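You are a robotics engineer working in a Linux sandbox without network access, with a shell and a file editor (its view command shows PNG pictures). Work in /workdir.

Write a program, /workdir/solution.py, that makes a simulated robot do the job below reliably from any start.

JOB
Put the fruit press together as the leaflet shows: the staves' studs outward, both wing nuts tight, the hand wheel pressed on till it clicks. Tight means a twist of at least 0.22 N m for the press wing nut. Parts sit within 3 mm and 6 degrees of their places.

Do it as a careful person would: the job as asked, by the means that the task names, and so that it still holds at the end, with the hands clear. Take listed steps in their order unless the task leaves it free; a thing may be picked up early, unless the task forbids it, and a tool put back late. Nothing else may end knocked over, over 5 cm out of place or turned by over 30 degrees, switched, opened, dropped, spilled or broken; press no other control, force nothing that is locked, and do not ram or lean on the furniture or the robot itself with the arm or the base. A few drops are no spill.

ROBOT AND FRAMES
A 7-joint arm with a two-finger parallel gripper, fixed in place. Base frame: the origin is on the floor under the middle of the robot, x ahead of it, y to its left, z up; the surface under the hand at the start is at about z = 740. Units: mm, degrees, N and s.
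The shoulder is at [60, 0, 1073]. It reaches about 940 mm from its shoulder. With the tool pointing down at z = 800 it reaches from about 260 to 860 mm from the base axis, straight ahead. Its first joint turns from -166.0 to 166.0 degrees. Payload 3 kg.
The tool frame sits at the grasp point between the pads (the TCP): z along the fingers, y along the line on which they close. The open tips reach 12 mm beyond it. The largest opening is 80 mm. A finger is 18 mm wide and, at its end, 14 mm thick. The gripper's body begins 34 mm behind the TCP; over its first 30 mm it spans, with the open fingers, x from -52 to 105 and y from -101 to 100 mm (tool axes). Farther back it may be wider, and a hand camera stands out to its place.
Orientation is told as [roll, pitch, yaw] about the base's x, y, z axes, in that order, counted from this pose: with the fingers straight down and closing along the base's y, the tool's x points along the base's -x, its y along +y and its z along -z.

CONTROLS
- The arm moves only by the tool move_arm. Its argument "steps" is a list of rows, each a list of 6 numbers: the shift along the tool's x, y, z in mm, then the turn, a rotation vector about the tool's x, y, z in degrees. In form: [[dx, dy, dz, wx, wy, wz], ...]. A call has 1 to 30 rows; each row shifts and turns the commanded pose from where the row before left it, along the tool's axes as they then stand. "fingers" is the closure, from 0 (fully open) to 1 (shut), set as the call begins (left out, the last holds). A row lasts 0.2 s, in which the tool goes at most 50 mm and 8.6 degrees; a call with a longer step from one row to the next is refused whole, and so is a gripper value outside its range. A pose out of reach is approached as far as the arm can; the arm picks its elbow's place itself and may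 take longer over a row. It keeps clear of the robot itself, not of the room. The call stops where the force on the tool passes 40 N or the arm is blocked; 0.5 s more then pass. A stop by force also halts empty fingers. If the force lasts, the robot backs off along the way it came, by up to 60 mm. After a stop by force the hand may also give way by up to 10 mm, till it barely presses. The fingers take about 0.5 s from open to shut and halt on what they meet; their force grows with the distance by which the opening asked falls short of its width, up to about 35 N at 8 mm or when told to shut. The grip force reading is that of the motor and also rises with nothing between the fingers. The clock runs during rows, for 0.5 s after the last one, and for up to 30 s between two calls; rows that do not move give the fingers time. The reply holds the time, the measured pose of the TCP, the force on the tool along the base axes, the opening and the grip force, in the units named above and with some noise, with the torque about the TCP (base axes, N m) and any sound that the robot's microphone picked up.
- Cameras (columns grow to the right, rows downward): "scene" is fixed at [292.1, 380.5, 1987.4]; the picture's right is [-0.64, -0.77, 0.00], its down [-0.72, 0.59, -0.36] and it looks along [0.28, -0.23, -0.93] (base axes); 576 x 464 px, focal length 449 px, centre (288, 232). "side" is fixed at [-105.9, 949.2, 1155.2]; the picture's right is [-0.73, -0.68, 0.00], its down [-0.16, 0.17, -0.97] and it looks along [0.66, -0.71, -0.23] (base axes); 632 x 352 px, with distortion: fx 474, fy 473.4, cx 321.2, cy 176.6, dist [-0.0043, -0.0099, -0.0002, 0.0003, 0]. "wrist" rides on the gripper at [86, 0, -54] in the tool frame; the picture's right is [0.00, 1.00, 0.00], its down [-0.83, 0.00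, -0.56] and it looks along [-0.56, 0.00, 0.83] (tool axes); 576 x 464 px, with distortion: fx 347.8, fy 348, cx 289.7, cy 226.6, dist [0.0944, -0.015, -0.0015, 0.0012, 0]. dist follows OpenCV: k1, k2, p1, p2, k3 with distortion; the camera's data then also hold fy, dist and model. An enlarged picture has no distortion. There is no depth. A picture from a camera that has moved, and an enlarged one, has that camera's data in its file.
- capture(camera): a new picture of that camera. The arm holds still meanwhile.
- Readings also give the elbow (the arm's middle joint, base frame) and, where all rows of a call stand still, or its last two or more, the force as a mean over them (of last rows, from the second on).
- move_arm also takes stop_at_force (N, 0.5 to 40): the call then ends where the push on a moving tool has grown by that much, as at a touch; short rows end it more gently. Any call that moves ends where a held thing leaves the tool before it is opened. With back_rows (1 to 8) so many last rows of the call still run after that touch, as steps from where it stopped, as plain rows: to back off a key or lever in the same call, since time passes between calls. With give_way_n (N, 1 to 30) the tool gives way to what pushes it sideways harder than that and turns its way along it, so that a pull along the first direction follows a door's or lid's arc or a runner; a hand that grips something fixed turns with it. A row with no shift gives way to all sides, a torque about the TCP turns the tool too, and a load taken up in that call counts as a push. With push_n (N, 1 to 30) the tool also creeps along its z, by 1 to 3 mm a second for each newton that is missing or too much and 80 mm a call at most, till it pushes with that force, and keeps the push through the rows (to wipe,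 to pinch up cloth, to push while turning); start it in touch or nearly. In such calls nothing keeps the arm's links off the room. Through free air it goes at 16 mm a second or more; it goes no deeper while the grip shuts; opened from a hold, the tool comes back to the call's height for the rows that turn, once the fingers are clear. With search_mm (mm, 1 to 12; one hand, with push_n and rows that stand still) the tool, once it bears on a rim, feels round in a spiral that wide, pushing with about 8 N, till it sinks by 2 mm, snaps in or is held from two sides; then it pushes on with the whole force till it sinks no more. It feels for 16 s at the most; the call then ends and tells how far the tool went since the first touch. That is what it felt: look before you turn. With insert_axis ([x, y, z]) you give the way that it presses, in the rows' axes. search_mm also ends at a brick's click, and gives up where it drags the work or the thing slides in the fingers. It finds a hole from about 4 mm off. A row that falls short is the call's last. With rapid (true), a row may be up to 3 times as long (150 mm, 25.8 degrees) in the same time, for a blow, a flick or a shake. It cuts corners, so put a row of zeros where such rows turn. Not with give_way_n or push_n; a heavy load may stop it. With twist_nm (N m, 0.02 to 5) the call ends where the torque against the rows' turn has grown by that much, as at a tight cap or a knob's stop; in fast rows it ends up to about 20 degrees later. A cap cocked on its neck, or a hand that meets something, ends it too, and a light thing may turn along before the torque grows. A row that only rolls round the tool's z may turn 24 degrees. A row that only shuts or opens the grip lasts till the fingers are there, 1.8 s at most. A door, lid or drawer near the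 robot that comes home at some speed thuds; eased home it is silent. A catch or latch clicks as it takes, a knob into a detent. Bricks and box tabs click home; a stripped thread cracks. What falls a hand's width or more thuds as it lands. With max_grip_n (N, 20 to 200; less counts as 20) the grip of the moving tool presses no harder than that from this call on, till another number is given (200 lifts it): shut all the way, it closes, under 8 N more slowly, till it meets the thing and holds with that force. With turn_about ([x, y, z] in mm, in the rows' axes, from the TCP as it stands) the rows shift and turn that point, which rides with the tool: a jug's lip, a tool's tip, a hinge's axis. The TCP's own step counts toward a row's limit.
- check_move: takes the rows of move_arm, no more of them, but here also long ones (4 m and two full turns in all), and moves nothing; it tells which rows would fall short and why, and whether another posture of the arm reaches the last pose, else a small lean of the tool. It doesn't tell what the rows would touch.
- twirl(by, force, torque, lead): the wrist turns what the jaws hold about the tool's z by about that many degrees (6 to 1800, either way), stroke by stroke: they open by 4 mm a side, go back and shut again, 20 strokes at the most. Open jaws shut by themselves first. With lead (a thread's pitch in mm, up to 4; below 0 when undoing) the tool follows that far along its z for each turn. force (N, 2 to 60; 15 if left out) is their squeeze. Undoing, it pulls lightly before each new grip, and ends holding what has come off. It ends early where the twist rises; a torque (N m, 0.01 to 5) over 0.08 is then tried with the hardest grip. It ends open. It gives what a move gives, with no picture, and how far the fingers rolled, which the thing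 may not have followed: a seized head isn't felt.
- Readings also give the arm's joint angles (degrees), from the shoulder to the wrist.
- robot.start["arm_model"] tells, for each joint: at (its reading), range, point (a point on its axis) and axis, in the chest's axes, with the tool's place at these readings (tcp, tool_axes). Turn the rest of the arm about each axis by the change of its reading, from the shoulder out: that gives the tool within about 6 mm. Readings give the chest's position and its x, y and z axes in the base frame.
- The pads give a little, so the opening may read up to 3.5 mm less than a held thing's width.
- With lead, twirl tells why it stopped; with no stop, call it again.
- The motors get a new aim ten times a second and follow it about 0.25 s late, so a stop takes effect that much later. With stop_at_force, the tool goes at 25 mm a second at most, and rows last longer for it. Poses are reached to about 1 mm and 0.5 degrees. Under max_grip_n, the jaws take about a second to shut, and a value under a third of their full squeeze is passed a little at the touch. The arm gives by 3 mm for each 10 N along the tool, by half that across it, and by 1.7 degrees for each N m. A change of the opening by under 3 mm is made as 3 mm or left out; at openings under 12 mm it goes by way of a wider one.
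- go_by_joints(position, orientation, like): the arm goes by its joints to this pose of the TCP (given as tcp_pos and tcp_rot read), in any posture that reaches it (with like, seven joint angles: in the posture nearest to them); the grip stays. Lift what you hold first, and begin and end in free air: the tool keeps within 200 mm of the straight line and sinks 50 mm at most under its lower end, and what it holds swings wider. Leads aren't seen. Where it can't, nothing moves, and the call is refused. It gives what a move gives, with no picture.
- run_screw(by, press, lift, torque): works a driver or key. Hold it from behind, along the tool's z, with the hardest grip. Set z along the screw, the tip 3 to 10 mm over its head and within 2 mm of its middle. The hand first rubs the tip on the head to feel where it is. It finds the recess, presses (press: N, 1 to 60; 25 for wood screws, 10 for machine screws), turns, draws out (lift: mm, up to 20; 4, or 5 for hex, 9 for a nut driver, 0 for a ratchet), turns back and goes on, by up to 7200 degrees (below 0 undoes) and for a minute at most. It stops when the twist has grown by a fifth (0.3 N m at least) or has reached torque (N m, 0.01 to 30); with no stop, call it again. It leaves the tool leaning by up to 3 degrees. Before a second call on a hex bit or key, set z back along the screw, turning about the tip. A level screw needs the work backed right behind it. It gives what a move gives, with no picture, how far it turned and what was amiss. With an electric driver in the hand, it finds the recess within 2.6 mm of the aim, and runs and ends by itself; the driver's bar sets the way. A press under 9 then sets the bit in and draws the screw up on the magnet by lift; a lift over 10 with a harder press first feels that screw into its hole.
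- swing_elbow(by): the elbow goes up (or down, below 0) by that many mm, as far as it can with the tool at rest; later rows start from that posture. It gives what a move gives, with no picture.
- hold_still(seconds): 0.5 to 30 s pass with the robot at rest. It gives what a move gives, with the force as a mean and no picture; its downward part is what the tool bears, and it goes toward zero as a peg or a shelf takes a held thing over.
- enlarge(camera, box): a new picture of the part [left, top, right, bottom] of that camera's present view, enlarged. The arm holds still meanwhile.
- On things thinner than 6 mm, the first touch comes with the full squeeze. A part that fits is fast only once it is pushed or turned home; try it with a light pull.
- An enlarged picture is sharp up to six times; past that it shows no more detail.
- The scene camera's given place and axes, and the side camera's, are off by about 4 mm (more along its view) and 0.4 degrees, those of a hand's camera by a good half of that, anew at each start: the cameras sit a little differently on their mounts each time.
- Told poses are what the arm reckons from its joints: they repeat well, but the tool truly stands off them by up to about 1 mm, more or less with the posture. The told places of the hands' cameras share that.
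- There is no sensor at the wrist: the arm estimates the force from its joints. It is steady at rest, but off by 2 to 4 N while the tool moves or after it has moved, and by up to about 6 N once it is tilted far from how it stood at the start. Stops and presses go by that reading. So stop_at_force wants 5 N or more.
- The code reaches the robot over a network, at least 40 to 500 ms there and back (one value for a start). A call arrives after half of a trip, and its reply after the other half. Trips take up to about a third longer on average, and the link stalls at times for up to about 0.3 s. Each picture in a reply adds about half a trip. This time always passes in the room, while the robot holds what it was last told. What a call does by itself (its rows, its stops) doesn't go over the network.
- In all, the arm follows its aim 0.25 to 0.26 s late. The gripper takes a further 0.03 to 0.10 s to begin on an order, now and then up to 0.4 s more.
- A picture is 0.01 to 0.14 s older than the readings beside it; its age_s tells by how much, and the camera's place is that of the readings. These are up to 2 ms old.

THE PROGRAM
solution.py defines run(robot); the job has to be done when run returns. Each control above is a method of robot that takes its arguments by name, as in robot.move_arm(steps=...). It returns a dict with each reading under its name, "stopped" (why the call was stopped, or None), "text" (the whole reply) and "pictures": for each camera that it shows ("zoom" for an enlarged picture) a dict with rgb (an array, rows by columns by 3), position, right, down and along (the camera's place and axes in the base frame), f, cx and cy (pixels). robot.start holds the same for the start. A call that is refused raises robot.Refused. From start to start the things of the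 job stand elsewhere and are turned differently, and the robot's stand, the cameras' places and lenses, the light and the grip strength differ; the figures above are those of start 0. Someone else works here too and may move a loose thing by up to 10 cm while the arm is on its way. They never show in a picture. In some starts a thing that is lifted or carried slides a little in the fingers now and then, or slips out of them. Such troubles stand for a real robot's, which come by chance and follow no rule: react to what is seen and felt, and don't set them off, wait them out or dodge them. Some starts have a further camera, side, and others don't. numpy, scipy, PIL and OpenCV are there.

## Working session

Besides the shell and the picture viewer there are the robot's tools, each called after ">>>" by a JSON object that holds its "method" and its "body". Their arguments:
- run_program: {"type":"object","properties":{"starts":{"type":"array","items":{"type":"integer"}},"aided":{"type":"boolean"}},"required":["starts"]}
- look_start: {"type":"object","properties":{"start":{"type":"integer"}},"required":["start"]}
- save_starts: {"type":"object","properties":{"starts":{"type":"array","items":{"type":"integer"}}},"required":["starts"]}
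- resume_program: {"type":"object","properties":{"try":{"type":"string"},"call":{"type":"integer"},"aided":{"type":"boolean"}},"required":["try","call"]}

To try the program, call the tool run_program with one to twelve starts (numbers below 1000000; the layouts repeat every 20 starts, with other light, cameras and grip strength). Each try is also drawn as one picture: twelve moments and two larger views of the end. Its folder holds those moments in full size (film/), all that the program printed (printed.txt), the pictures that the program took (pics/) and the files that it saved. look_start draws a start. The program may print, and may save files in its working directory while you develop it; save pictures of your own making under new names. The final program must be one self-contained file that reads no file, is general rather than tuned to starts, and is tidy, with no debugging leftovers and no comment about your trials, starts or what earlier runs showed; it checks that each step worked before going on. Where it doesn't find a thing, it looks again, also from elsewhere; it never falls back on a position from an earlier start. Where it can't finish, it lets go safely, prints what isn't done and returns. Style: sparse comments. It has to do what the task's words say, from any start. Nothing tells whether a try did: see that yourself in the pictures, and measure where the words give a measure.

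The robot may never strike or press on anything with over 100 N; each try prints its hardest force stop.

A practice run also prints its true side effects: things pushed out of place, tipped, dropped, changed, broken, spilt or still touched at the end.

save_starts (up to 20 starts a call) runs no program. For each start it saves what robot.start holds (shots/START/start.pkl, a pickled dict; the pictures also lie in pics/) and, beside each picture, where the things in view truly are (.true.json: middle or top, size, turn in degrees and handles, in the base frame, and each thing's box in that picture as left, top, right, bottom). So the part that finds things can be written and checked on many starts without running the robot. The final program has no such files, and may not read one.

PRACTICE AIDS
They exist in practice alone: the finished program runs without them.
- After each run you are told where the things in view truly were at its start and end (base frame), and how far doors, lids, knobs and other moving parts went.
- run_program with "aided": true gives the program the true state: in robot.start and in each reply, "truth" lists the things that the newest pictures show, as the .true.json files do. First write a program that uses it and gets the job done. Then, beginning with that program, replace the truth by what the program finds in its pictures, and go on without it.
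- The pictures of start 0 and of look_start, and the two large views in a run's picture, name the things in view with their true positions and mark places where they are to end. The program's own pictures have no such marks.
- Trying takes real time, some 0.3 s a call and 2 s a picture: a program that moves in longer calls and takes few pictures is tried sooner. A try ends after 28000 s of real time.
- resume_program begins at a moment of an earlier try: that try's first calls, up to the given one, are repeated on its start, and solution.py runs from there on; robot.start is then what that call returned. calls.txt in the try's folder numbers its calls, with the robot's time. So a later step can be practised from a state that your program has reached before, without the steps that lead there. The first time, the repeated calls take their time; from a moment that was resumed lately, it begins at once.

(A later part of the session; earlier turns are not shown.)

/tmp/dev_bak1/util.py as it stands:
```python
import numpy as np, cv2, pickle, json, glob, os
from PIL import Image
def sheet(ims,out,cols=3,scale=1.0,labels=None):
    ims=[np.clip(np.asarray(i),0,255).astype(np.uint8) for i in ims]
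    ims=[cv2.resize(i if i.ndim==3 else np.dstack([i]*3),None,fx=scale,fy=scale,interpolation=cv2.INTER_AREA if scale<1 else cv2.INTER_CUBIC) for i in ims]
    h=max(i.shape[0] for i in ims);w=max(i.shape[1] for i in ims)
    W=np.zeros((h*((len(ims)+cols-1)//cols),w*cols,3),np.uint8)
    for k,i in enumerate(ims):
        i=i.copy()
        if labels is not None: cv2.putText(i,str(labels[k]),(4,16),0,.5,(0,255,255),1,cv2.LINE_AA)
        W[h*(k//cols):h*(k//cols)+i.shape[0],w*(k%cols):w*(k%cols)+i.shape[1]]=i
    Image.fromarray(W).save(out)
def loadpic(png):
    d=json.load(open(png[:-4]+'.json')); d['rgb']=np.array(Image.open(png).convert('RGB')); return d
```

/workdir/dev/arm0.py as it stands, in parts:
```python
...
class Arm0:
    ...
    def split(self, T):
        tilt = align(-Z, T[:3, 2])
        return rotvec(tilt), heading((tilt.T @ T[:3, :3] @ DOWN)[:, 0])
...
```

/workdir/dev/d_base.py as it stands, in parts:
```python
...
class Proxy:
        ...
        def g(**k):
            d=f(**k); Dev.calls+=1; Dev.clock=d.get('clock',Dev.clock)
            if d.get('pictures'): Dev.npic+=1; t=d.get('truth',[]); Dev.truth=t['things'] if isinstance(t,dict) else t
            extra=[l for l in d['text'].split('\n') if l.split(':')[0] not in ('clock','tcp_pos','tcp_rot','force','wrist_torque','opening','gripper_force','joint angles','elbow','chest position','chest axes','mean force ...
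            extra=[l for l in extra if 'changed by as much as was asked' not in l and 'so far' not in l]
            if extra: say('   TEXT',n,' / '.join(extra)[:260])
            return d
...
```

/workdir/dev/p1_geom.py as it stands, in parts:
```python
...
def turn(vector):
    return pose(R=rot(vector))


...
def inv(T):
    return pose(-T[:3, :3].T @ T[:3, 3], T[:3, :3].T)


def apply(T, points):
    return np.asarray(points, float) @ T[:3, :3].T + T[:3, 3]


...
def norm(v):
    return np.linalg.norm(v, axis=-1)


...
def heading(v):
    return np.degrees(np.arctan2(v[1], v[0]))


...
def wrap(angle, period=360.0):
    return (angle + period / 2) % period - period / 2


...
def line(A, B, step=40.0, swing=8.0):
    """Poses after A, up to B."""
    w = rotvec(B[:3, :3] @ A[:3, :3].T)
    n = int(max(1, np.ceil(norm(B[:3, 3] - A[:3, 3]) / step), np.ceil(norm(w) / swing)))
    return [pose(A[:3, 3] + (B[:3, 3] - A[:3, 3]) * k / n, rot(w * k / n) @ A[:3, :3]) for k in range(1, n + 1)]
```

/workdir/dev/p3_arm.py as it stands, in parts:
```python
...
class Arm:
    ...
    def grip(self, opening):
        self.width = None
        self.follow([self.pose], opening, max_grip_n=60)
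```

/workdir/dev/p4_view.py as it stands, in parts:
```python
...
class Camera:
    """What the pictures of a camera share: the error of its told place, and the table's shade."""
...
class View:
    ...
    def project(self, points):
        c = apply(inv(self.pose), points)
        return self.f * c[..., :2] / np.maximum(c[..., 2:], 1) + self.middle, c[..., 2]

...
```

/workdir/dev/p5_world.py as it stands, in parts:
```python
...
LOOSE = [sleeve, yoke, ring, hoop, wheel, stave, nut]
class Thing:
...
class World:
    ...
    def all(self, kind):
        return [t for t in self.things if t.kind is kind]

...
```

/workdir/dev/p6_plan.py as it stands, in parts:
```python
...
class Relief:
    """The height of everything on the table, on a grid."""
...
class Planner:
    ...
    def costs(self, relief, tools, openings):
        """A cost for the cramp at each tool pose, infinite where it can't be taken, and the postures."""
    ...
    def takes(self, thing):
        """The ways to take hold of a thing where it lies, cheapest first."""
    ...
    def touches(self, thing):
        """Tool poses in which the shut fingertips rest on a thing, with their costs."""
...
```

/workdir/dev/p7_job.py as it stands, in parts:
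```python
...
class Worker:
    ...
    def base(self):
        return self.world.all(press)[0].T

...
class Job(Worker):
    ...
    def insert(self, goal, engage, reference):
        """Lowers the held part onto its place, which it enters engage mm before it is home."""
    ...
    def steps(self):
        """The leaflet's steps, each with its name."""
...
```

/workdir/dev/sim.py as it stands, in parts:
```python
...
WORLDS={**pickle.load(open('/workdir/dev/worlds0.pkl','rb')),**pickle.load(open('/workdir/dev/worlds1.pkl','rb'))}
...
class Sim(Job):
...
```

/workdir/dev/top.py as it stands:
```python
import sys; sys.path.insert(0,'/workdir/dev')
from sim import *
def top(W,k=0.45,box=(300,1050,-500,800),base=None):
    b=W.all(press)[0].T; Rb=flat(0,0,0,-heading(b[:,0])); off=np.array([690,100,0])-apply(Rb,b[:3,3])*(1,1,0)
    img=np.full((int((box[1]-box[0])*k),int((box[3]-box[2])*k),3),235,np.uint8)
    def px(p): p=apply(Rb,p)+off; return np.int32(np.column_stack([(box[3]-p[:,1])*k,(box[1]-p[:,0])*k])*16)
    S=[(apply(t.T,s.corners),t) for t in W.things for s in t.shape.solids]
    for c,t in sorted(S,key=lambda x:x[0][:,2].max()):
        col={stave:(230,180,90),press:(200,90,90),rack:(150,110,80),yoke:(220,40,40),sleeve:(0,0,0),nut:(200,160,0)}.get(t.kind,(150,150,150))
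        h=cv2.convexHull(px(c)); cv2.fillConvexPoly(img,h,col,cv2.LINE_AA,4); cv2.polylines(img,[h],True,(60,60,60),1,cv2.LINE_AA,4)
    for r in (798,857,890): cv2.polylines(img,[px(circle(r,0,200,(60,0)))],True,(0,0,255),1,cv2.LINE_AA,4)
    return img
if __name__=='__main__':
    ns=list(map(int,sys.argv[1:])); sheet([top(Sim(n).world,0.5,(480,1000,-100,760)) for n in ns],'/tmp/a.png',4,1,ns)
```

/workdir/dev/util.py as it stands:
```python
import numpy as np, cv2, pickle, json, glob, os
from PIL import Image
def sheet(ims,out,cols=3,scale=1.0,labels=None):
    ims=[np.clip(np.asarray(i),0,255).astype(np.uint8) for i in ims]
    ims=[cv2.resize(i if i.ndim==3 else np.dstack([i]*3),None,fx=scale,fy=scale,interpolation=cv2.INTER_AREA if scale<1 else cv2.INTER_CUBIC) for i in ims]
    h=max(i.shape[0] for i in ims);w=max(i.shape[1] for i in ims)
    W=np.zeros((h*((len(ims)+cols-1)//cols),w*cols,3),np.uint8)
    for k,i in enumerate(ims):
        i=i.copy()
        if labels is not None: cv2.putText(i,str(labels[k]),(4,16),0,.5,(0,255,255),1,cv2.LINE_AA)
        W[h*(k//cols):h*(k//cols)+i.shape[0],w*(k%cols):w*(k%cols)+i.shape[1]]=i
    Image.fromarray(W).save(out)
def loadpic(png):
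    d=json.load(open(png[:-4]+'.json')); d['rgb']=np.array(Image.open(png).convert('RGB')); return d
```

```bash
cd /workdir; OMP_NUM_THREADS=1 python3 dev/top.py 2 3 4 5 9 10 11 13 15 16 18 19; ls start0/pics; cat dev/lib.py | head -60
```

```text
000_scene.json
000_scene.png
000_side.json
000_side.png
000_wrist.json
000_wrist.png
import sys,time; sys.path.insert(0,'/workdir/dev')
from util import *
def say(*a): pass
def check(*a): pass
PARTS=['p1_geom','p2_shape','p2_parts','p3_arm','p4_view','p5_world','p6_plan','p7_job']
for _n in PARTS:
    _f=f'/workdir/dev/{_n}.py'
    if os.path.exists(_f): exec(compile(open(_f).read(),_f,'exec'))
np.set_printoptions(precision=2,suppress=True,linewidth=170)
STARTS=[0,2,5,8,9,10,11,13,14,16,18,19]
def data(s): return pickle.load(open(f'/workdir/runs/008_start{s}/data.pkl','rb'))
def draw(view,items,k=1,col=(0,255,0),img=None):
    img=np.ascontiguousarray(np.clip(view.rgb,0,255).astype(np.uint8)) if img is None else img
    if k!=1: img=cv2.resize(img,None,fx=k,fy=k,interpolation=cv2.INTER_CUBIC)
    for sh,T in items:
        uv=view.outline(sh,T,[(a,b) for a,b in items if b is not T])[1]
        for u in (uv+.5)*k-.5: cv2.circle(img,tuple(int(round(c*16)) for c in u),10,col,-1,cv2.LINE_AA,4)
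    return img
def reading(T,opening=80):
    return dict(tcp_pos=T[:3,3],tcp_rot=Rotation.from_matrix(T[:3,:3]@DOWN).as_euler('xyz',degrees=True),opening=opening)
def survey_views(d):
    cam=Camera(d['start']); V=[View(cam,80,p) for T,p in d['shots']]; cam.table=table_shade([v.rgb for v in V]); return cam,V
KS={k.name:k for k in LOOSE+[press,rack,leaflet,basket]}
class FakeRobot:
    def __init__(s,start): s.start=start
def offline(s):
    out=pickle.load(open('/tmp/worlds2.pkl','rb')); d=data(s)
    W=World(740.); W.things=[Thing(KS[n],T) for n,T in out[s][1]]
    W.bounds=ConvexHull([t.centre[:2] for t in W.things]).equations
    return W,Arm(FakeRobot(d['start']))
import json,glob
def run_pics(run):
    out=[]
    for f in sorted(glob.glob(f'/workdir/runs/{run}/pics/*.json'),key=lambda f:int(os.path.basename(f).split('_')[0])):
        if os.path.basename(f).startswith('000') or 'true' in f: continue
        p=json.load(open(f)); p['rgb']=cv2.imread(f[:-5]+'.png')[...,::-1].copy(); out.append(p)
    return out
def run_start(run):
    c=glob.glob(f'/workdir/runs/{run}/ck*.pkl')
    return pickle.load(open(c[0],'rb'))['start'] if c else pickle.load(open('/workdir/shots/%d/start.pkl'%(int(run.split('start')[1])%20),'rb'))
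def run_world(run,call=10**6):
    c=max([int(f.split('ck')[-1][:-4]) for f in glob.glob(f'/workdir/runs/{run}/ck*.pkl') if int(f.split('ck')[-1][:-4])<=call])
    st=pickle.load(open(f'/workdir/runs/{run}/ck{c}.pkl','rb')); W=World(740.); W.bounds=st['bounds']
    for n,T,placed in st['things']: W.things.append(Thing(KS[n],T)); W.things[-1].placed=placed
    cam=Camera(st['start']); cam.error,cam.table=st['error'],st['table']; arm=Arm(FakeRobot(st['start']))
    if 'q' in st: arm.q,arm.pose=st['q'],st['pose']
    return W,arm,cam
```

View /tmp/a.png

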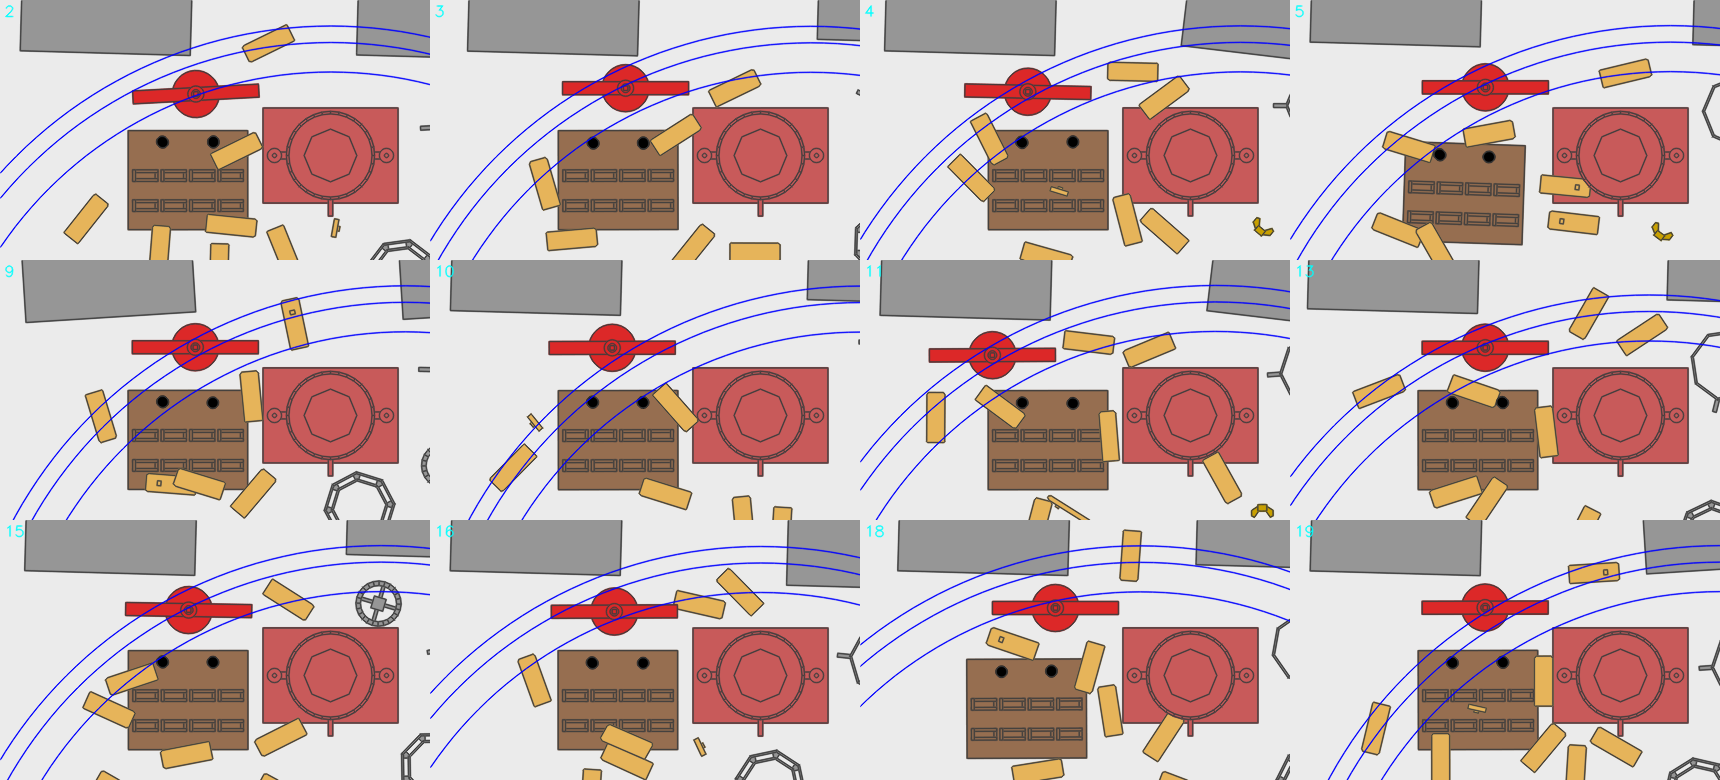

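```bash
cd /workdir; cat > /tmp/h.py <<'E'
import sys; sys.path.insert(0,'/workdir/dev')
from sim import *
def ghost(s,kind):
    out=[]
    for name,(k,place,yaws,*_) in s.steps():
        if k is kind and kind is not stave or k is hoop and kind is stave: break
        t=Thing(k,s.base@place@turn(Z*yaws[0])); t.placed=True; out.append(t)
    return out
for n in map(int,sys.argv[1:]):
    s=Sim(n); W=s.world; P=s.planner; every=list(W.things); fixed=[t for t in every if t.kind not in LOOSE]
    for i,t in enumerate(every):
        if t.kind not in LOOSE: continue
        lift=lambda: len([m for m in P.takes(t) if m.grip.lifts])
        W.things=fixed+[u for u in every if u is t or (u.kind in LOOSE and u.kind is not stave and LOOSE_ORDER.index(u.kind)>LOOSE_ORDER.index(t.kind))]+ghost(s,t.kind) if (LOOSE_ORDER:=[ring,stave,hoop,sleeve,yoke,nut,wheel]) else 0
        t0=time.time(); later=lift(); dt=time.time()-t0
        if later<3:
            W.things=every; now=lift()
            W.things=fixed+[t]; bare=lift(); tc=len(P.touches(t))
            c=apply(inv(s.base),t.centre); L=inv(s.base)@t.T
            print(n,i,t.kind.name,'at',c.round(),'r %.0f'%norm((t.centre-P.kin.shoulder)[:2]),'yaw/rad %.0f'%wrap(heading(t.T[:,2])-heading(t.centre-P.kin.shoulder),180),'ny %.2f'%t.T[2,1],'later',later,'now',now,'bare',bare,'touch',tc,'%.2fs'%dt,flush=True)
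        W.things=every
E
export OMP_NUM_THREADS=1; (python3 /tmp/h.py 0 1 2 3 4 5 6 7 8 9 > /tmp/h0.txt & python3 /tmp/h.py 10 11 12 13 14 15 16 17 18 19 > /tmp/h1.txt; wait); cat /tmp/h0.txt /tmp/h1.txt
```

```text
0 16 stave at [ -5. 509.   6.] r 872 yaw/rad 72 ny -1.00 later 0 now 0 bare 0 touch 59 0.12s
0 17 stave at [133.  87.  10.] r 785 yaw/rad 19 ny -0.99 later 0 now 0 bare 0 touch 56 0.17s
1 14 stave at [116.  69.   6.] r 751 yaw/rad 83 ny -1.00 later 0 now 0 bare 0 touch 30 0.05s
1 15 stave at [ -1. 164.  12.] r 651 yaw/rad 34 ny -0.99 later 0 now 0 bare 34 touch 177 0.10s
2 12 stave at [  9. 187.  14.] r 667 yaw/rad -80 ny -1.00 later 0 now 0 bare 25 touch 294 0.07s
2 16 stave at [224. 125.   7.] r 864 yaw/rad -72 ny -1.00 later 0 now 0 bare 0 touch 0 0.11s
3 15 stave at [ 42. 169.   6.] r 725 yaw/rad -79 ny -0.99 later 0 now 0 bare 0 touch 119 0.04s
3 16 stave at [135.  51.   7.] r 782 yaw/rad -75 ny -1.00 later 0 now 4 bare 4 touch 65 0.13s
4 11 stave at [ 32. 401.  14.] r 831 yaw/rad -10 ny -0.97 later 0 now 0 bare 147 touch 371 0.14s
4 15 stave at [116.  52.  10.] r 762 yaw/rad -65 ny -0.99 later 0 now 0 bare 0 touch 56 0.10s
4 16 stave at [167. 116.   7.] r 827 yaw/rad 74 ny -1.00 later 0 now 0 bare 0 touch 0 0.11s
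5 12 stave at [-134.   94.    7.] r 532 yaw/rad 62 ny 1.00 later 0 now 0 bare 0 touch 860 0.07s
5 14 stave at [164. -10.   7.] r 800 yaw/rad -83 ny -1.00 later 0 now 0 bare 0 touch 196 0.09s
5 15 stave at [ 17. 423.  11.] r 833 yaw/rad 34 ny -1.00 later 0 now 0 bare 62 touch 253 0.09s
5 16 stave at [ 43. 262.   8.] r 765 yaw/rad 72 ny -0.96 later 0 now 0 bare 0 touch 846 0.09s
6 11 stave at [ 22. 379.  14.] r 809 yaw/rad 8 ny -1.00 later 0 now 0 bare 62 touch 503 0.08s
6 12 stave at [ 42. 183.  12.] r 729 yaw/rad 16 ny -1.00 later 0 now 0 bare 12 touch 134 0.07s
6 15 stave at [198.  15.  12.] r 836 yaw/rad 68 ny 1.00 later 0 now 0 bare 0 touch 56 0.11s
6 17 stave at [131.  76.  10.] r 781 yaw/rad 88 ny 1.00 later 0 now 0 bare 0 touch 37 0.06s
8 6 yoke at [266. 121.  50.] r 905 yaw/rad 64 ny -0.00 later 0 now 0 bare 0 touch 0 0.08s
8 16 stave at [ 80. 209.   6.] r 741 yaw/rad 79 ny -1.00 later 0 now 4 bare 18 touch 344 0.09s
9 14 stave at [ 38. 159.   9.] r 737 yaw/rad -19 ny -0.93 later 0 now 0 bare 0 touch 47 0.09s
9 16 stave at [183.  71.  12.] r 844 yaw/rad -3 ny 0.99 later 0 now 0 bare 0 touch 12 0.19s
9 17 stave at [-138.  319.   16.] r 680 yaw/rad 42 ny 1.00 later 0 now 0 bare 0 touch 910 0.05s
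10 6 yoke at [135. 296.  50.] r 913 yaw/rad -63 ny -0.00 later 0 now 0 bare 0 touch 4 0.08s
10 10 stave at [-16. 453.  50.] r 897 yaw/rad 59 ny 0.01 later 0 now 0 bare 8 touch 138 0.10s
10 15 stave at [ 15. 169.  14.] r 745 yaw/rad 12 ny -1.00 later 0 now 0 bare 0 touch 67 0.07s
10 17 stave at [-105.  495.    7.] r 872 yaw/rad 83 ny -1.00 later 0 now 0 bare 0 touch 69 0.12s
11 11 stave at [146. 203.   6.] r 816 yaw/rad 65 ny -1.00 later 0 now 0 bare 0 touch 9 0.10s
11 16 stave at [131.  83.   7.] r 772 yaw/rad -77 ny -1.00 later 0 now 0 bare 0 touch 56 0.07s
11 17 stave at [-41. 161.  21.] r 625 yaw/rad -15 ny 0.77 later 0 now 0 bare 0 touch 368 0.04s
12 10 stave at [-111.  111.   10.] r 581 yaw/rad 58 ny -0.90 later 0 now 0 bare 0 touch 877 0.10s
12 17 stave at [134. -44.  11.] r 771 yaw/rad -22 ny -0.99 later 0 now 17 bare 17 touch 79 0.09s
13 11 stave at [162. -44.   7.] r 811 yaw/rad -58 ny -1.00 later 0 now 25 bare 25 touch 101 0.10s
13 13 stave at [ 47. 293.  13.] r 779 yaw/rad 44 ny -0.96 later 0 now 0 bare 74 touch 789 0.13s
13 14 stave at [203.  64.   6.] r 861 yaw/rad -38 ny -1.00 later 0 now 0 bare 0 touch 10 0.13s
13 17 stave at [ 48. 482.   5.] r 882 yaw/rad 73 ny -1.00 later 0 now 0 bare 0 touch 30 0.12s
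14 6 yoke at [207.  70.  49.] r 854 yaw/rad -58 ny 0.00 later 0 now 0 bare 0 touch 9 0.08s
14 11 stave at [127. 337.   6.] r 874 yaw/rad -89 ny -1.00 later 0 now 0 bare 0 touch 28 0.08s
14 17 stave at [-12. 177.  24.] r 678 yaw/rad 47 ny 0.98 later 0 now 0 bare 0 touch 301 0.10s
15 9 hand wheel at [144. -96.  15.] r 774 yaw/rad 71 ny -0.00 later 0 now 4 bare 4 touch 17 0.05s
15 15 stave at [ -7. 397.   7.] r 798 yaw/rad 70 ny -1.00 later 0 now 0 bare 23 touch 474 0.07s
15 17 stave at [151.  84.   7.] r 803 yaw/rad 44 ny -1.00 later 0 now 0 bare 0 touch 28 0.11s
16 13 stave at [167.  41.   6.] r 800 yaw/rad 42 ny -1.00 later 0 now 0 bare 0 touch 23 0.09s
16 15 stave at [141. 122.   7.] r 783 yaw/rad 68 ny -1.00 later 0 now 3 bare 3 touch 51 0.10s
17 6 yoke at [208.  89.  50.] r 860 yaw/rad -35 ny 0.00 later 2 now 4 bare 2 touch 8 0.08s
17 11 stave at [ 31. 399.  14.] r 829 yaw/rad -7 ny -0.98 later 0 now 0 bare 86 touch 379 0.09s
17 16 stave at [153. 293.   7.] r 876 yaw/rad 70 ny -1.00 later 0 now 0 bare 0 touch 7 0.06s
17 17 stave at [101. 395.   6.] r 883 yaw/rad 17 ny -1.00 later 0 now 0 bare 10 touch 47 0.08s
18 12 stave at [239. 120.   7.] r 870 yaw/rad -5 ny -0.99 later 0 now 0 bare 0 touch 0 0.10s
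18 14 stave at [ 64. 356.  11.] r 740 yaw/rad 51 ny 0.99 later 0 now 0 bare 80 touch 896 0.11s
18 19 wing nut at [  94. -361.    9.] r 859 yaw/rad -43 ny 1.00 later 0 now 0 bare 12 touch 15 0.08s
19 11 stave at [205.  53.  12.] r 873 yaw/rad 77 ny 1.00 later 0 now 0 bare 0 touch 1 0.11s
19 14 stave at [-11. 154.   8.] r 713 yaw/rad -30 ny -0.96 later 0 now 0 bare 0 touch 44 0.09s
19 16 stave at [-107.  489.    6.] r 865 yaw/rad -66 ny -1.00 later 0 now 0 bare 0 touch 92 0.11s
```

```bash
cd /workdir; cat > /tmp/g.py <<'E'
import sys; sys.path.insert(0,'/workdir/dev')
from sim import *
for n in map(int,sys.argv[1:]):
    s=Sim(n); W=s.world; P=s.planner; W.things=[t for t in W.things if t.kind is not stave]
    line_=[]
    for name,(k,place,yaws,eng,*_) in s.steps():
        goals=np.array([s.base@place@turn(Z*y) for y in yaws]); G=[g for g in P.grips[k] if g.final]
        if k is not stave: W.things.remove([t for t in W.all(k) if not t.placed][0])
        if k in (sleeve,): G=G[::24]
        tools=np.concatenate([goals@g.G for g in G]); c,q=P.costs(Relief(W),tools,np.repeat([g.opening for g in G],len(goals)))
        line_.append('%s:%d/%.0f'%(name.split()[0][:2]+name[-1],np.isfinite(c).sum(),c.min()))
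        t=Thing(k,goals[0]); t.placed=True; W.things.append(t)
    print(n,apply(inv(s.base),P.kin.shoulder).round()[:2],' '.join(line_),flush=True)
E
export OMP_NUM_THREADS=1; python3 /tmp/g.py `seq 0 19`
```

```text
0 [-630.  -99.] stg:400/0 st1:8/0 st2:4/0 st3:11/0 st4:11/0 st5:9/0 st6:9/0 st7:8/0 st8:7/0 hop:32/0 sl1:213/0 sl2:208/0 yoe:144/0 wi1:42/0 wi2:42/0 hal:256/0
1 [-631.   -0.] stg:400/0 st1:8/0 st2:5/0 st3:10/0 st4:9/0 st5:10/0 st6:10/0 st7:8/0 st8:8/0 hop:32/0 sl1:212/0 sl2:210/0 yoe:152/0 wi1:42/0 wi2:42/0 hal:264/0
2 [-631.   -1.] stg:400/0 st1:8/0 st2:5/0 st3:10/0 st4:9/0 st5:10/0 st6:10/0 st7:8/0 st8:8/0 hop:32/0 sl1:212/0 sl2:210/0 yoe:152/0 wi1:42/0 wi2:42/0 hal:264/0
3 [-631. -101.] stg:400/0 st1:8/0 st2:4/0 st3:11/0 st4:11/0 st5:10/0 st6:10/0 st7:8/0 st8:7/0 hop:32/0 sl1:213/0 sl2:206/0 yoe:144/0 wi1:42/0 wi2:42/0 hal:256/0
4 [-631. -100.] stg:400/0 st1:8/0 st2:4/0 st3:11/0 st4:11/0 st5:10/0 st6:10/0 st7:8/0 st8:7/0 hop:32/0 sl1:213/0 sl2:206/0 yoe:144/0 wi1:42/0 wi2:42/0 hal:256/0
5 [-630. -100.] stg:400/0 st1:8/0 st2:4/0 st3:11/0 st4:11/0 st5:10/0 st6:10/0 st7:8/0 st8:7/0 hop:32/0 sl1:213/0 sl2:206/0 yoe:144/0 wi1:42/0 wi2:42/0 hal:256/0
6 [-631.  -99.] stg:400/0 st1:8/0 st2:4/0 st3:12/0 st4:10/0 st5:10/0 st6:10/0 st7:8/0 st8:7/0 hop:32/0 sl1:213/0 sl2:206/0 yoe:144/0 wi1:42/0 wi2:42/0 hal:264/0
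7 [-631. -100.] stg:400/0 st1:8/0 st2:4/0 st3:11/0 st4:11/0 st5:10/0 st6:10/0 st7:8/0 st8:7/0 hop:32/0 sl1:213/0 sl2:206/0 yoe:144/0 wi1:42/0 wi2:42/0 hal:256/0
8 [-630.   -0.] stg:400/0 st1:8/0 st2:5/0 st3:10/0 st4:9/0 st5:10/0 st6:10/0 st7:8/0 st8:8/0 hop:32/0 sl1:212/0 sl2:210/0 yoe:152/0 wi1:42/0 wi2:42/0 hal:264/0
9 [-631. -149.] stg:368/0 st1:8/0 st2:4/0 st3:11/0 st4:10/0 st5:11/0 st6:10/0 st7:8/0 st8:7/0 hop:36/0 sl1:213/0 sl2:203/0 yoe:136/0 wi1:42/0 wi2:44/0 hal:240/0
10 [-632. -200.] stg:352/0 st1:8/0 st2:3/0 st3:8/0 st4:9/0 st5:11/0 st6:10/0 st7:8/0 st8:7/0 hop:36/0 sl1:212/0 sl2:193/0 yoe:136/0 wi1:44/0 wi2:42/0 hal:232/0
11 [-630.  -50.] stg:392/0 st1:8/0 st2:4/0 st3:12/0 st4:11/0 st5:10/0 st6:9/0 st7:8/0 st8:7/0 hop:32/0 sl1:209/0 sl2:210/0 yoe:152/0 wi1:42/0 wi2:42/0 hal:264/0
12 [-631. -149.] stg:368/0 st1:8/0 st2:4/0 st3:11/0 st4:9/0 st5:12/0 st6:9/0 st7:8/0 st8:7/0 hop:32/0 sl1:213/0 sl2:203/0 yoe:136/0 wi1:42/0 wi2:44/0 hal:240/0
13 [-649.  -57.] stg:360/0 st1:8/0 st2:4/0 st3:10/0 st4:8/0 st5:8/0 st6:10/0 st7:8/0 st8:7/0 hop:32/0 sl1:208/0 sl2:202/0 yoe:144/0 wi1:42/0 wi2:42/0 hal:248/0
14 [-630. -100.] stg:400/0 st1:8/0 st2:4/0 st3:12/0 st4:12/0 st5:10/0 st6:9/0 st7:8/0 st8:7/0 hop:32/0 sl1:213/0 sl2:206/0 yoe:144/0 wi1:42/0 wi2:42/0 hal:256/0
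15 [-631. -100.] stg:400/0 st1:8/0 st2:4/0 st3:11/0 st4:11/0 st5:10/0 st6:10/0 st7:8/0 st8:7/0 hop:32/0 sl1:213/0 sl2:206/0 yoe:144/0 wi1:42/0 wi2:42/0 hal:256/0
16 [-632.   -0.] stg:400/0 st1:8/0 st2:5/0 st3:11/0 st4:9/0 st5:10/0 st6:10/0 st7:8/0 st8:8/0 hop:32/0 sl1:212/0 sl2:210/0 yoe:152/0 wi1:42/0 wi2:42/0 hal:264/0
17 [-631. -100.] stg:400/0 st1:8/0 st2:4/0 st3:11/0 st4:10/0 st5:9/0 st6:9/0 st7:8/0 st8:7/0 hop:32/0 sl1:213/0 sl2:206/0 yoe:144/0 wi1:42/0 wi2:42/0 hal:256/0
18 [-631.  101.] stg:344/0 st1:8/0 st2:6/0 st3:11/0 st4:5/0 st5:7/0 st6:11/0 st7:8/0 st8:8/0 hop:30/0 sl1:203/0 sl2:212/0 yoe:148/0 wi1:42/0 wi2:42/0 hal:256/0
19 [-631. -200.] stg:352/0 st1:8/0 st2:3/0 st3:8/0 st4:9/0 st5:11/0 st6:11/0 st7:8/0 st8:7/0 hop:32/0 sl1:211/0 sl2:193/0 yoe:136/0 wi1:44/0 wi2:42/0 hal:232/0
```

View /workdir/start0/pics/000_scene.png

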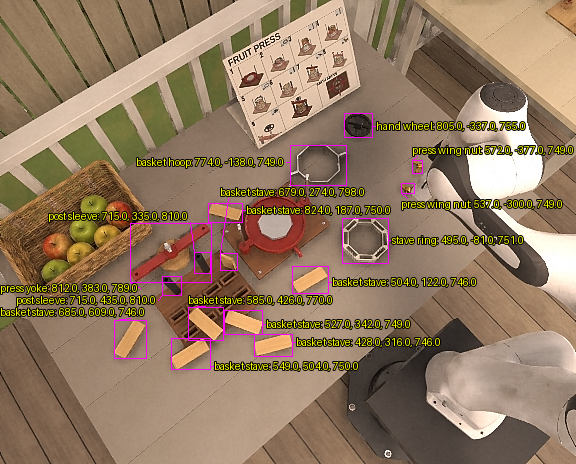

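```bash
cd /workdir; cat > /tmp/t.py <<'E'
import sys; sys.path.insert(0,'/workdir/dev')
from top import *
ns=list(map(int,sys.argv[1:])); sheet([top(Sim(n).world,0.33,(250,1050,-500,750)) for n in ns],'/tmp/a.png',4,1,ns)
E
OMP_NUM_THREADS=1 python3 /tmp/t.py `seq 0 19`
```

```text
(no output)
```

View /tmp/a.png

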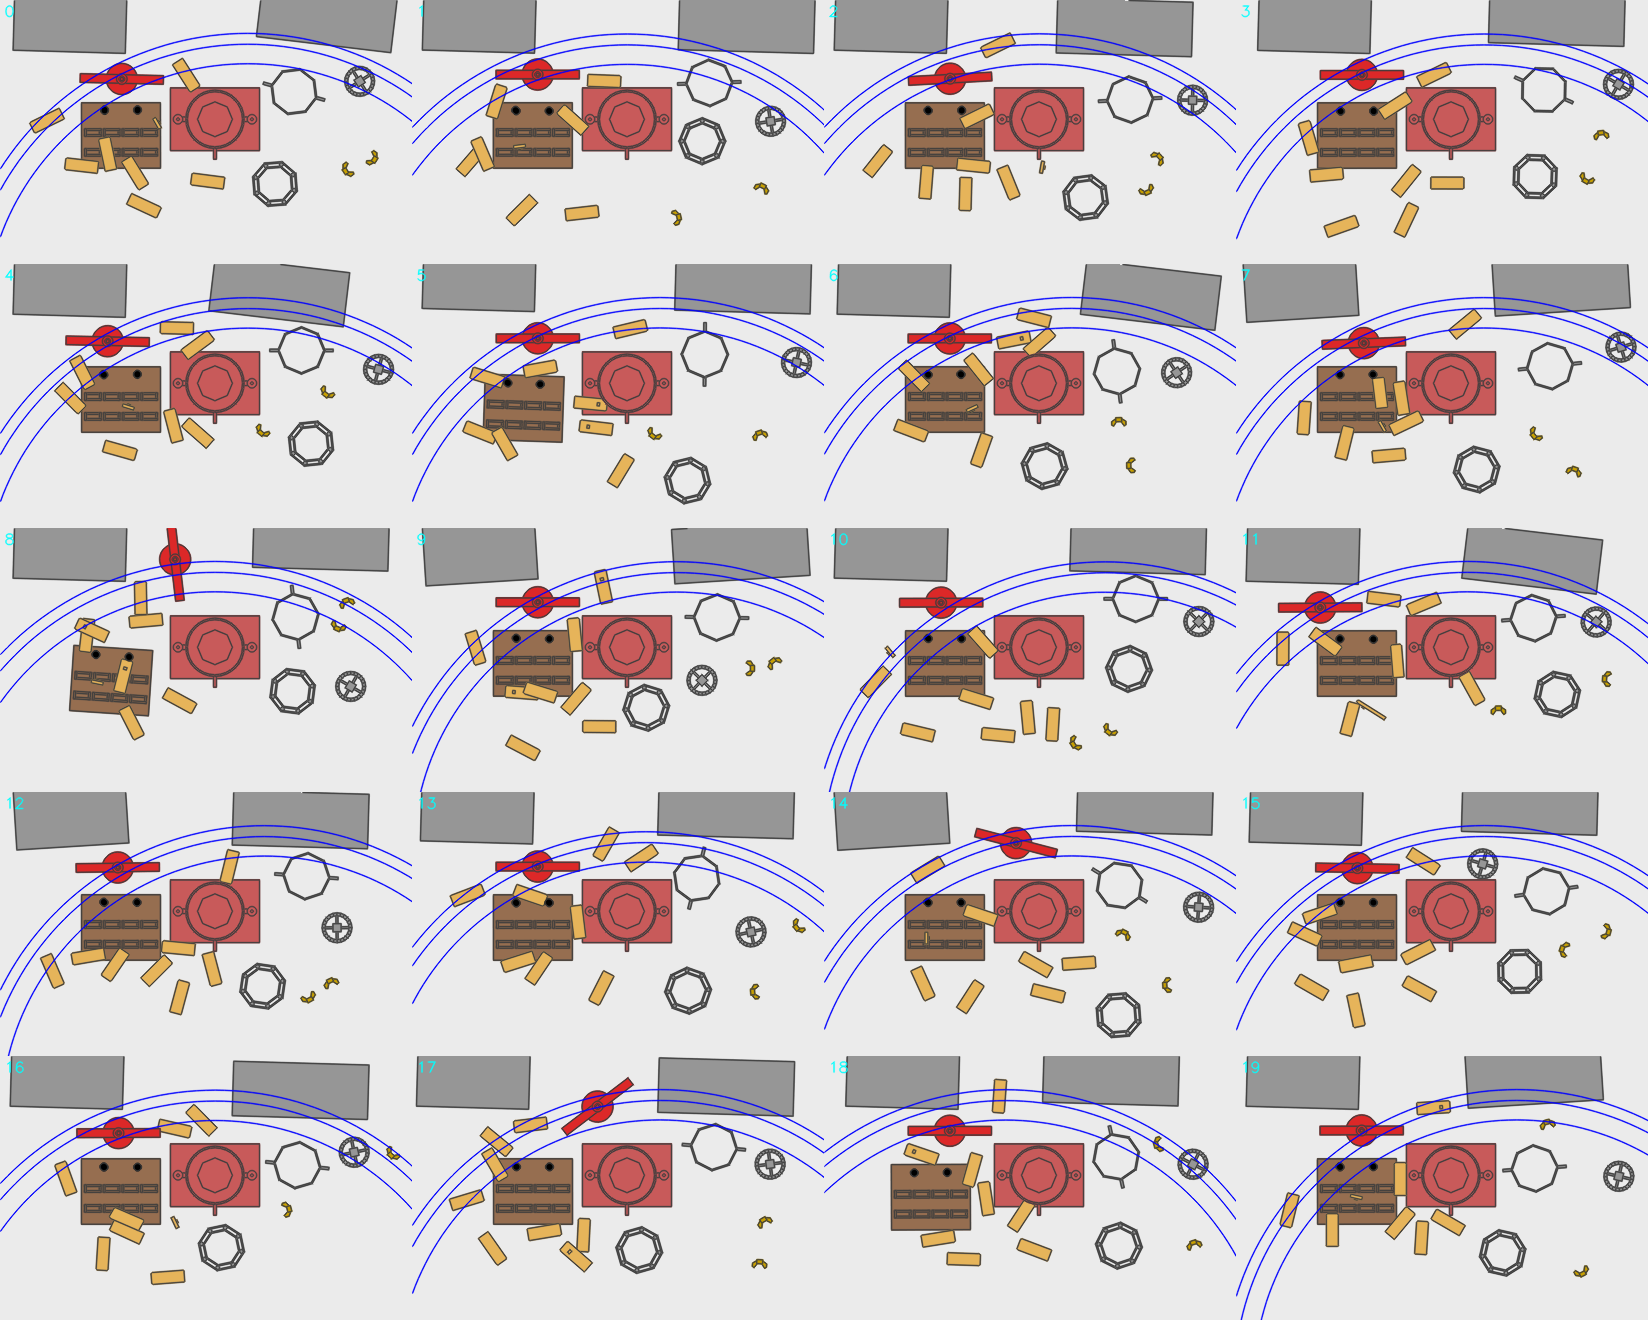

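```bash
cd /workdir; cat > /tmp/t2.py <<'E'
import sys; sys.path.insert(0,'/workdir/dev')
from sim import *
ims=[]
for n in range(20):
    st,things=WORLDS[n]; b=[T for k,T in things if k=='press'][0]
    try: v=Camera(st,'scene').plain
    except Exception as e: v=Camera(pickle.load(open(f'/workdir/shots/{n}/start.pkl','rb')),'scene').plain
    xs=np.arange(300,-560,-4.); ys=np.arange(850,-850,-4.)
    P=apply(b,np.array([(x,y,0) for x in xs for y in ys])); uv=v.project(P)[0].reshape(len(xs),len(ys),2).astype(np.float32)
    im=cv2.remap(np.clip(v.rgb,0,255).astype(np.uint8),uv[...,0],uv[...,1],cv2.INTER_LINEAR)
    for x in (-300,-400): cv2.line(im,(0,int((300-x)/4)),(20,int((300-x)/4)),(255,0,0)); im[int((300-x)/4),::6]=(255,0,0)
    for y in (-500,500): im[::6,int((850-y)/4)]=(255,0,0)
    ims.append(im)
sheet(ims,'/tmp/a.png',4,1,list(range(20)))
E
OMP_NUM_THREADS=1 python3 /tmp/t2.py; sed -n 1,75p dev/p4_view.py
```

```text
# ---------------------------------------------------------------- pictures

# Bounds on brightness, red over green and green over blue, as logarithms against the table's colour.
TINTS = {
    "wood": ((-0.9, 0.06, 0.16), (1, 0.235, 0.48)),
    "brown": ((-1.6, 0.2, 0.06), (0.15, 0.42, 0.36)),
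    "brass": ((-1.5, -0.05, 0.5), (1, 0.4, 3)),
    "red": ((-2, 0.42, -0.3), (1, 3, 0.3)),
    "black": ((-4, -0.15, -0.25), (-0.5, 0.1, 0.03)),
    "paper": ((0.25, -0.1, -0.12), (2, 0.08, 0.12)),
    "wicker": ((-2, 0.08, 0.26), (0.05, 0.4, 1.2)),
}


def shades(rgb):
    rgb = np.float32(rgb)
    burnt = np.clip((rgb - 240) / 12, 0, 1) * np.float32((30, 10, 0))
    r, g, b = np.moveaxis(np.log(rgb + burnt + 4), -1, 0)
    return np.stack([(r + g + b) / 3, r - g, g - b], axis=-1)


def table_shade(pictures):
    """The commonest colour."""
    found = np.vstack([shades(p[::6, ::6]).reshape(-1, 3) for p in pictures])
    middle = np.median(found, axis=0)
    for reach in (0.1, 0.05, 0.03, 0.03):
        miss = norm(found[:, 1:] - middle[1:])
        middle = np.median(found[miss <= max(reach, np.percentile(miss, 5))], axis=0)
    return middle


class Camera:
    """What the pictures of a camera share: the error of its told place, and the table's shade."""

    def __init__(self, start, name="wrist"):
        picture = start["pictures"][name]
        self.mount = inv(tool_pose(start)) @ told_pose(picture)
        self.error = np.eye(4)
        self.table = table_shade([picture["rgb"]])
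        self.plain = View(self, start["opening"], picture)

    def tinted(self, rgb, tint):
        low, high = np.float32(TINTS[tint]) + self.table
        found, pale = shades(rgb), np.clip((np.float32(rgb[..., :1]) - 205) / 30, 0, 1) * np.float32((0, 0.1, 0.07))
        return np.clip(np.minimum(found - low + pale, high - found) / np.float32((0.25, 0.05, 0.06)) + 0.5, 0, 1).prod(-1)


def told_pose(picture):
    axes = np.column_stack([picture[k] for k in ("right", "down", "along")])
    return pose(picture["position"], Rotation.from_matrix(axes).as_matrix())


class View:
    """An undistorted picture."""

    def __init__(self, camera, opening, picture):
        self.camera, self.told = camera, told_pose(picture)
        self.tool = self.told @ inv(camera.mount)
        self.fingers = [Solid(apply(self.tool, f * (1.1, 1, 1) + (0, 0, 0.5))) for f in hand(opening)[:2]]
        self.f, self.middle = picture["f"], np.array([picture["cx"], picture["cy"]]) - 0.5
        self.rgb = np.ascontiguousarray(picture["rgb"], np.uint8)
        self.size = np.array(self.rgb.shape[1::-1])
        if picture.get("dist") is not None:
            lens = np.array([[self.f, 0, self.middle[0]], [0, picture["fy"], self.middle[1]], [0, 0, 1]])
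            self.f *= max(1.0, 1 + picture["dist"][0] * 0.85 * (norm(self.size) / 2 / self.f) ** 2)
            ideal = np.array([[self.f, 0, self.middle[0]], [0, self.f, self.middle[1]], [0, 0, 1]])
            maps = cv2.initUndistortRectifyMap(lens, np.array(picture["dist"], float), None, ideal, self.rgb.shape[1::-1], cv2.CV_32FC1)
            self.rgb = cv2.remap(self.rgb, *maps, cv2.INTER_CUBIC, borderMode=cv2.BORDER_REPLICATE)

    @property
    def pose(self):
        return self.told @ self.camera.error

    @property
    def eye(self):
```

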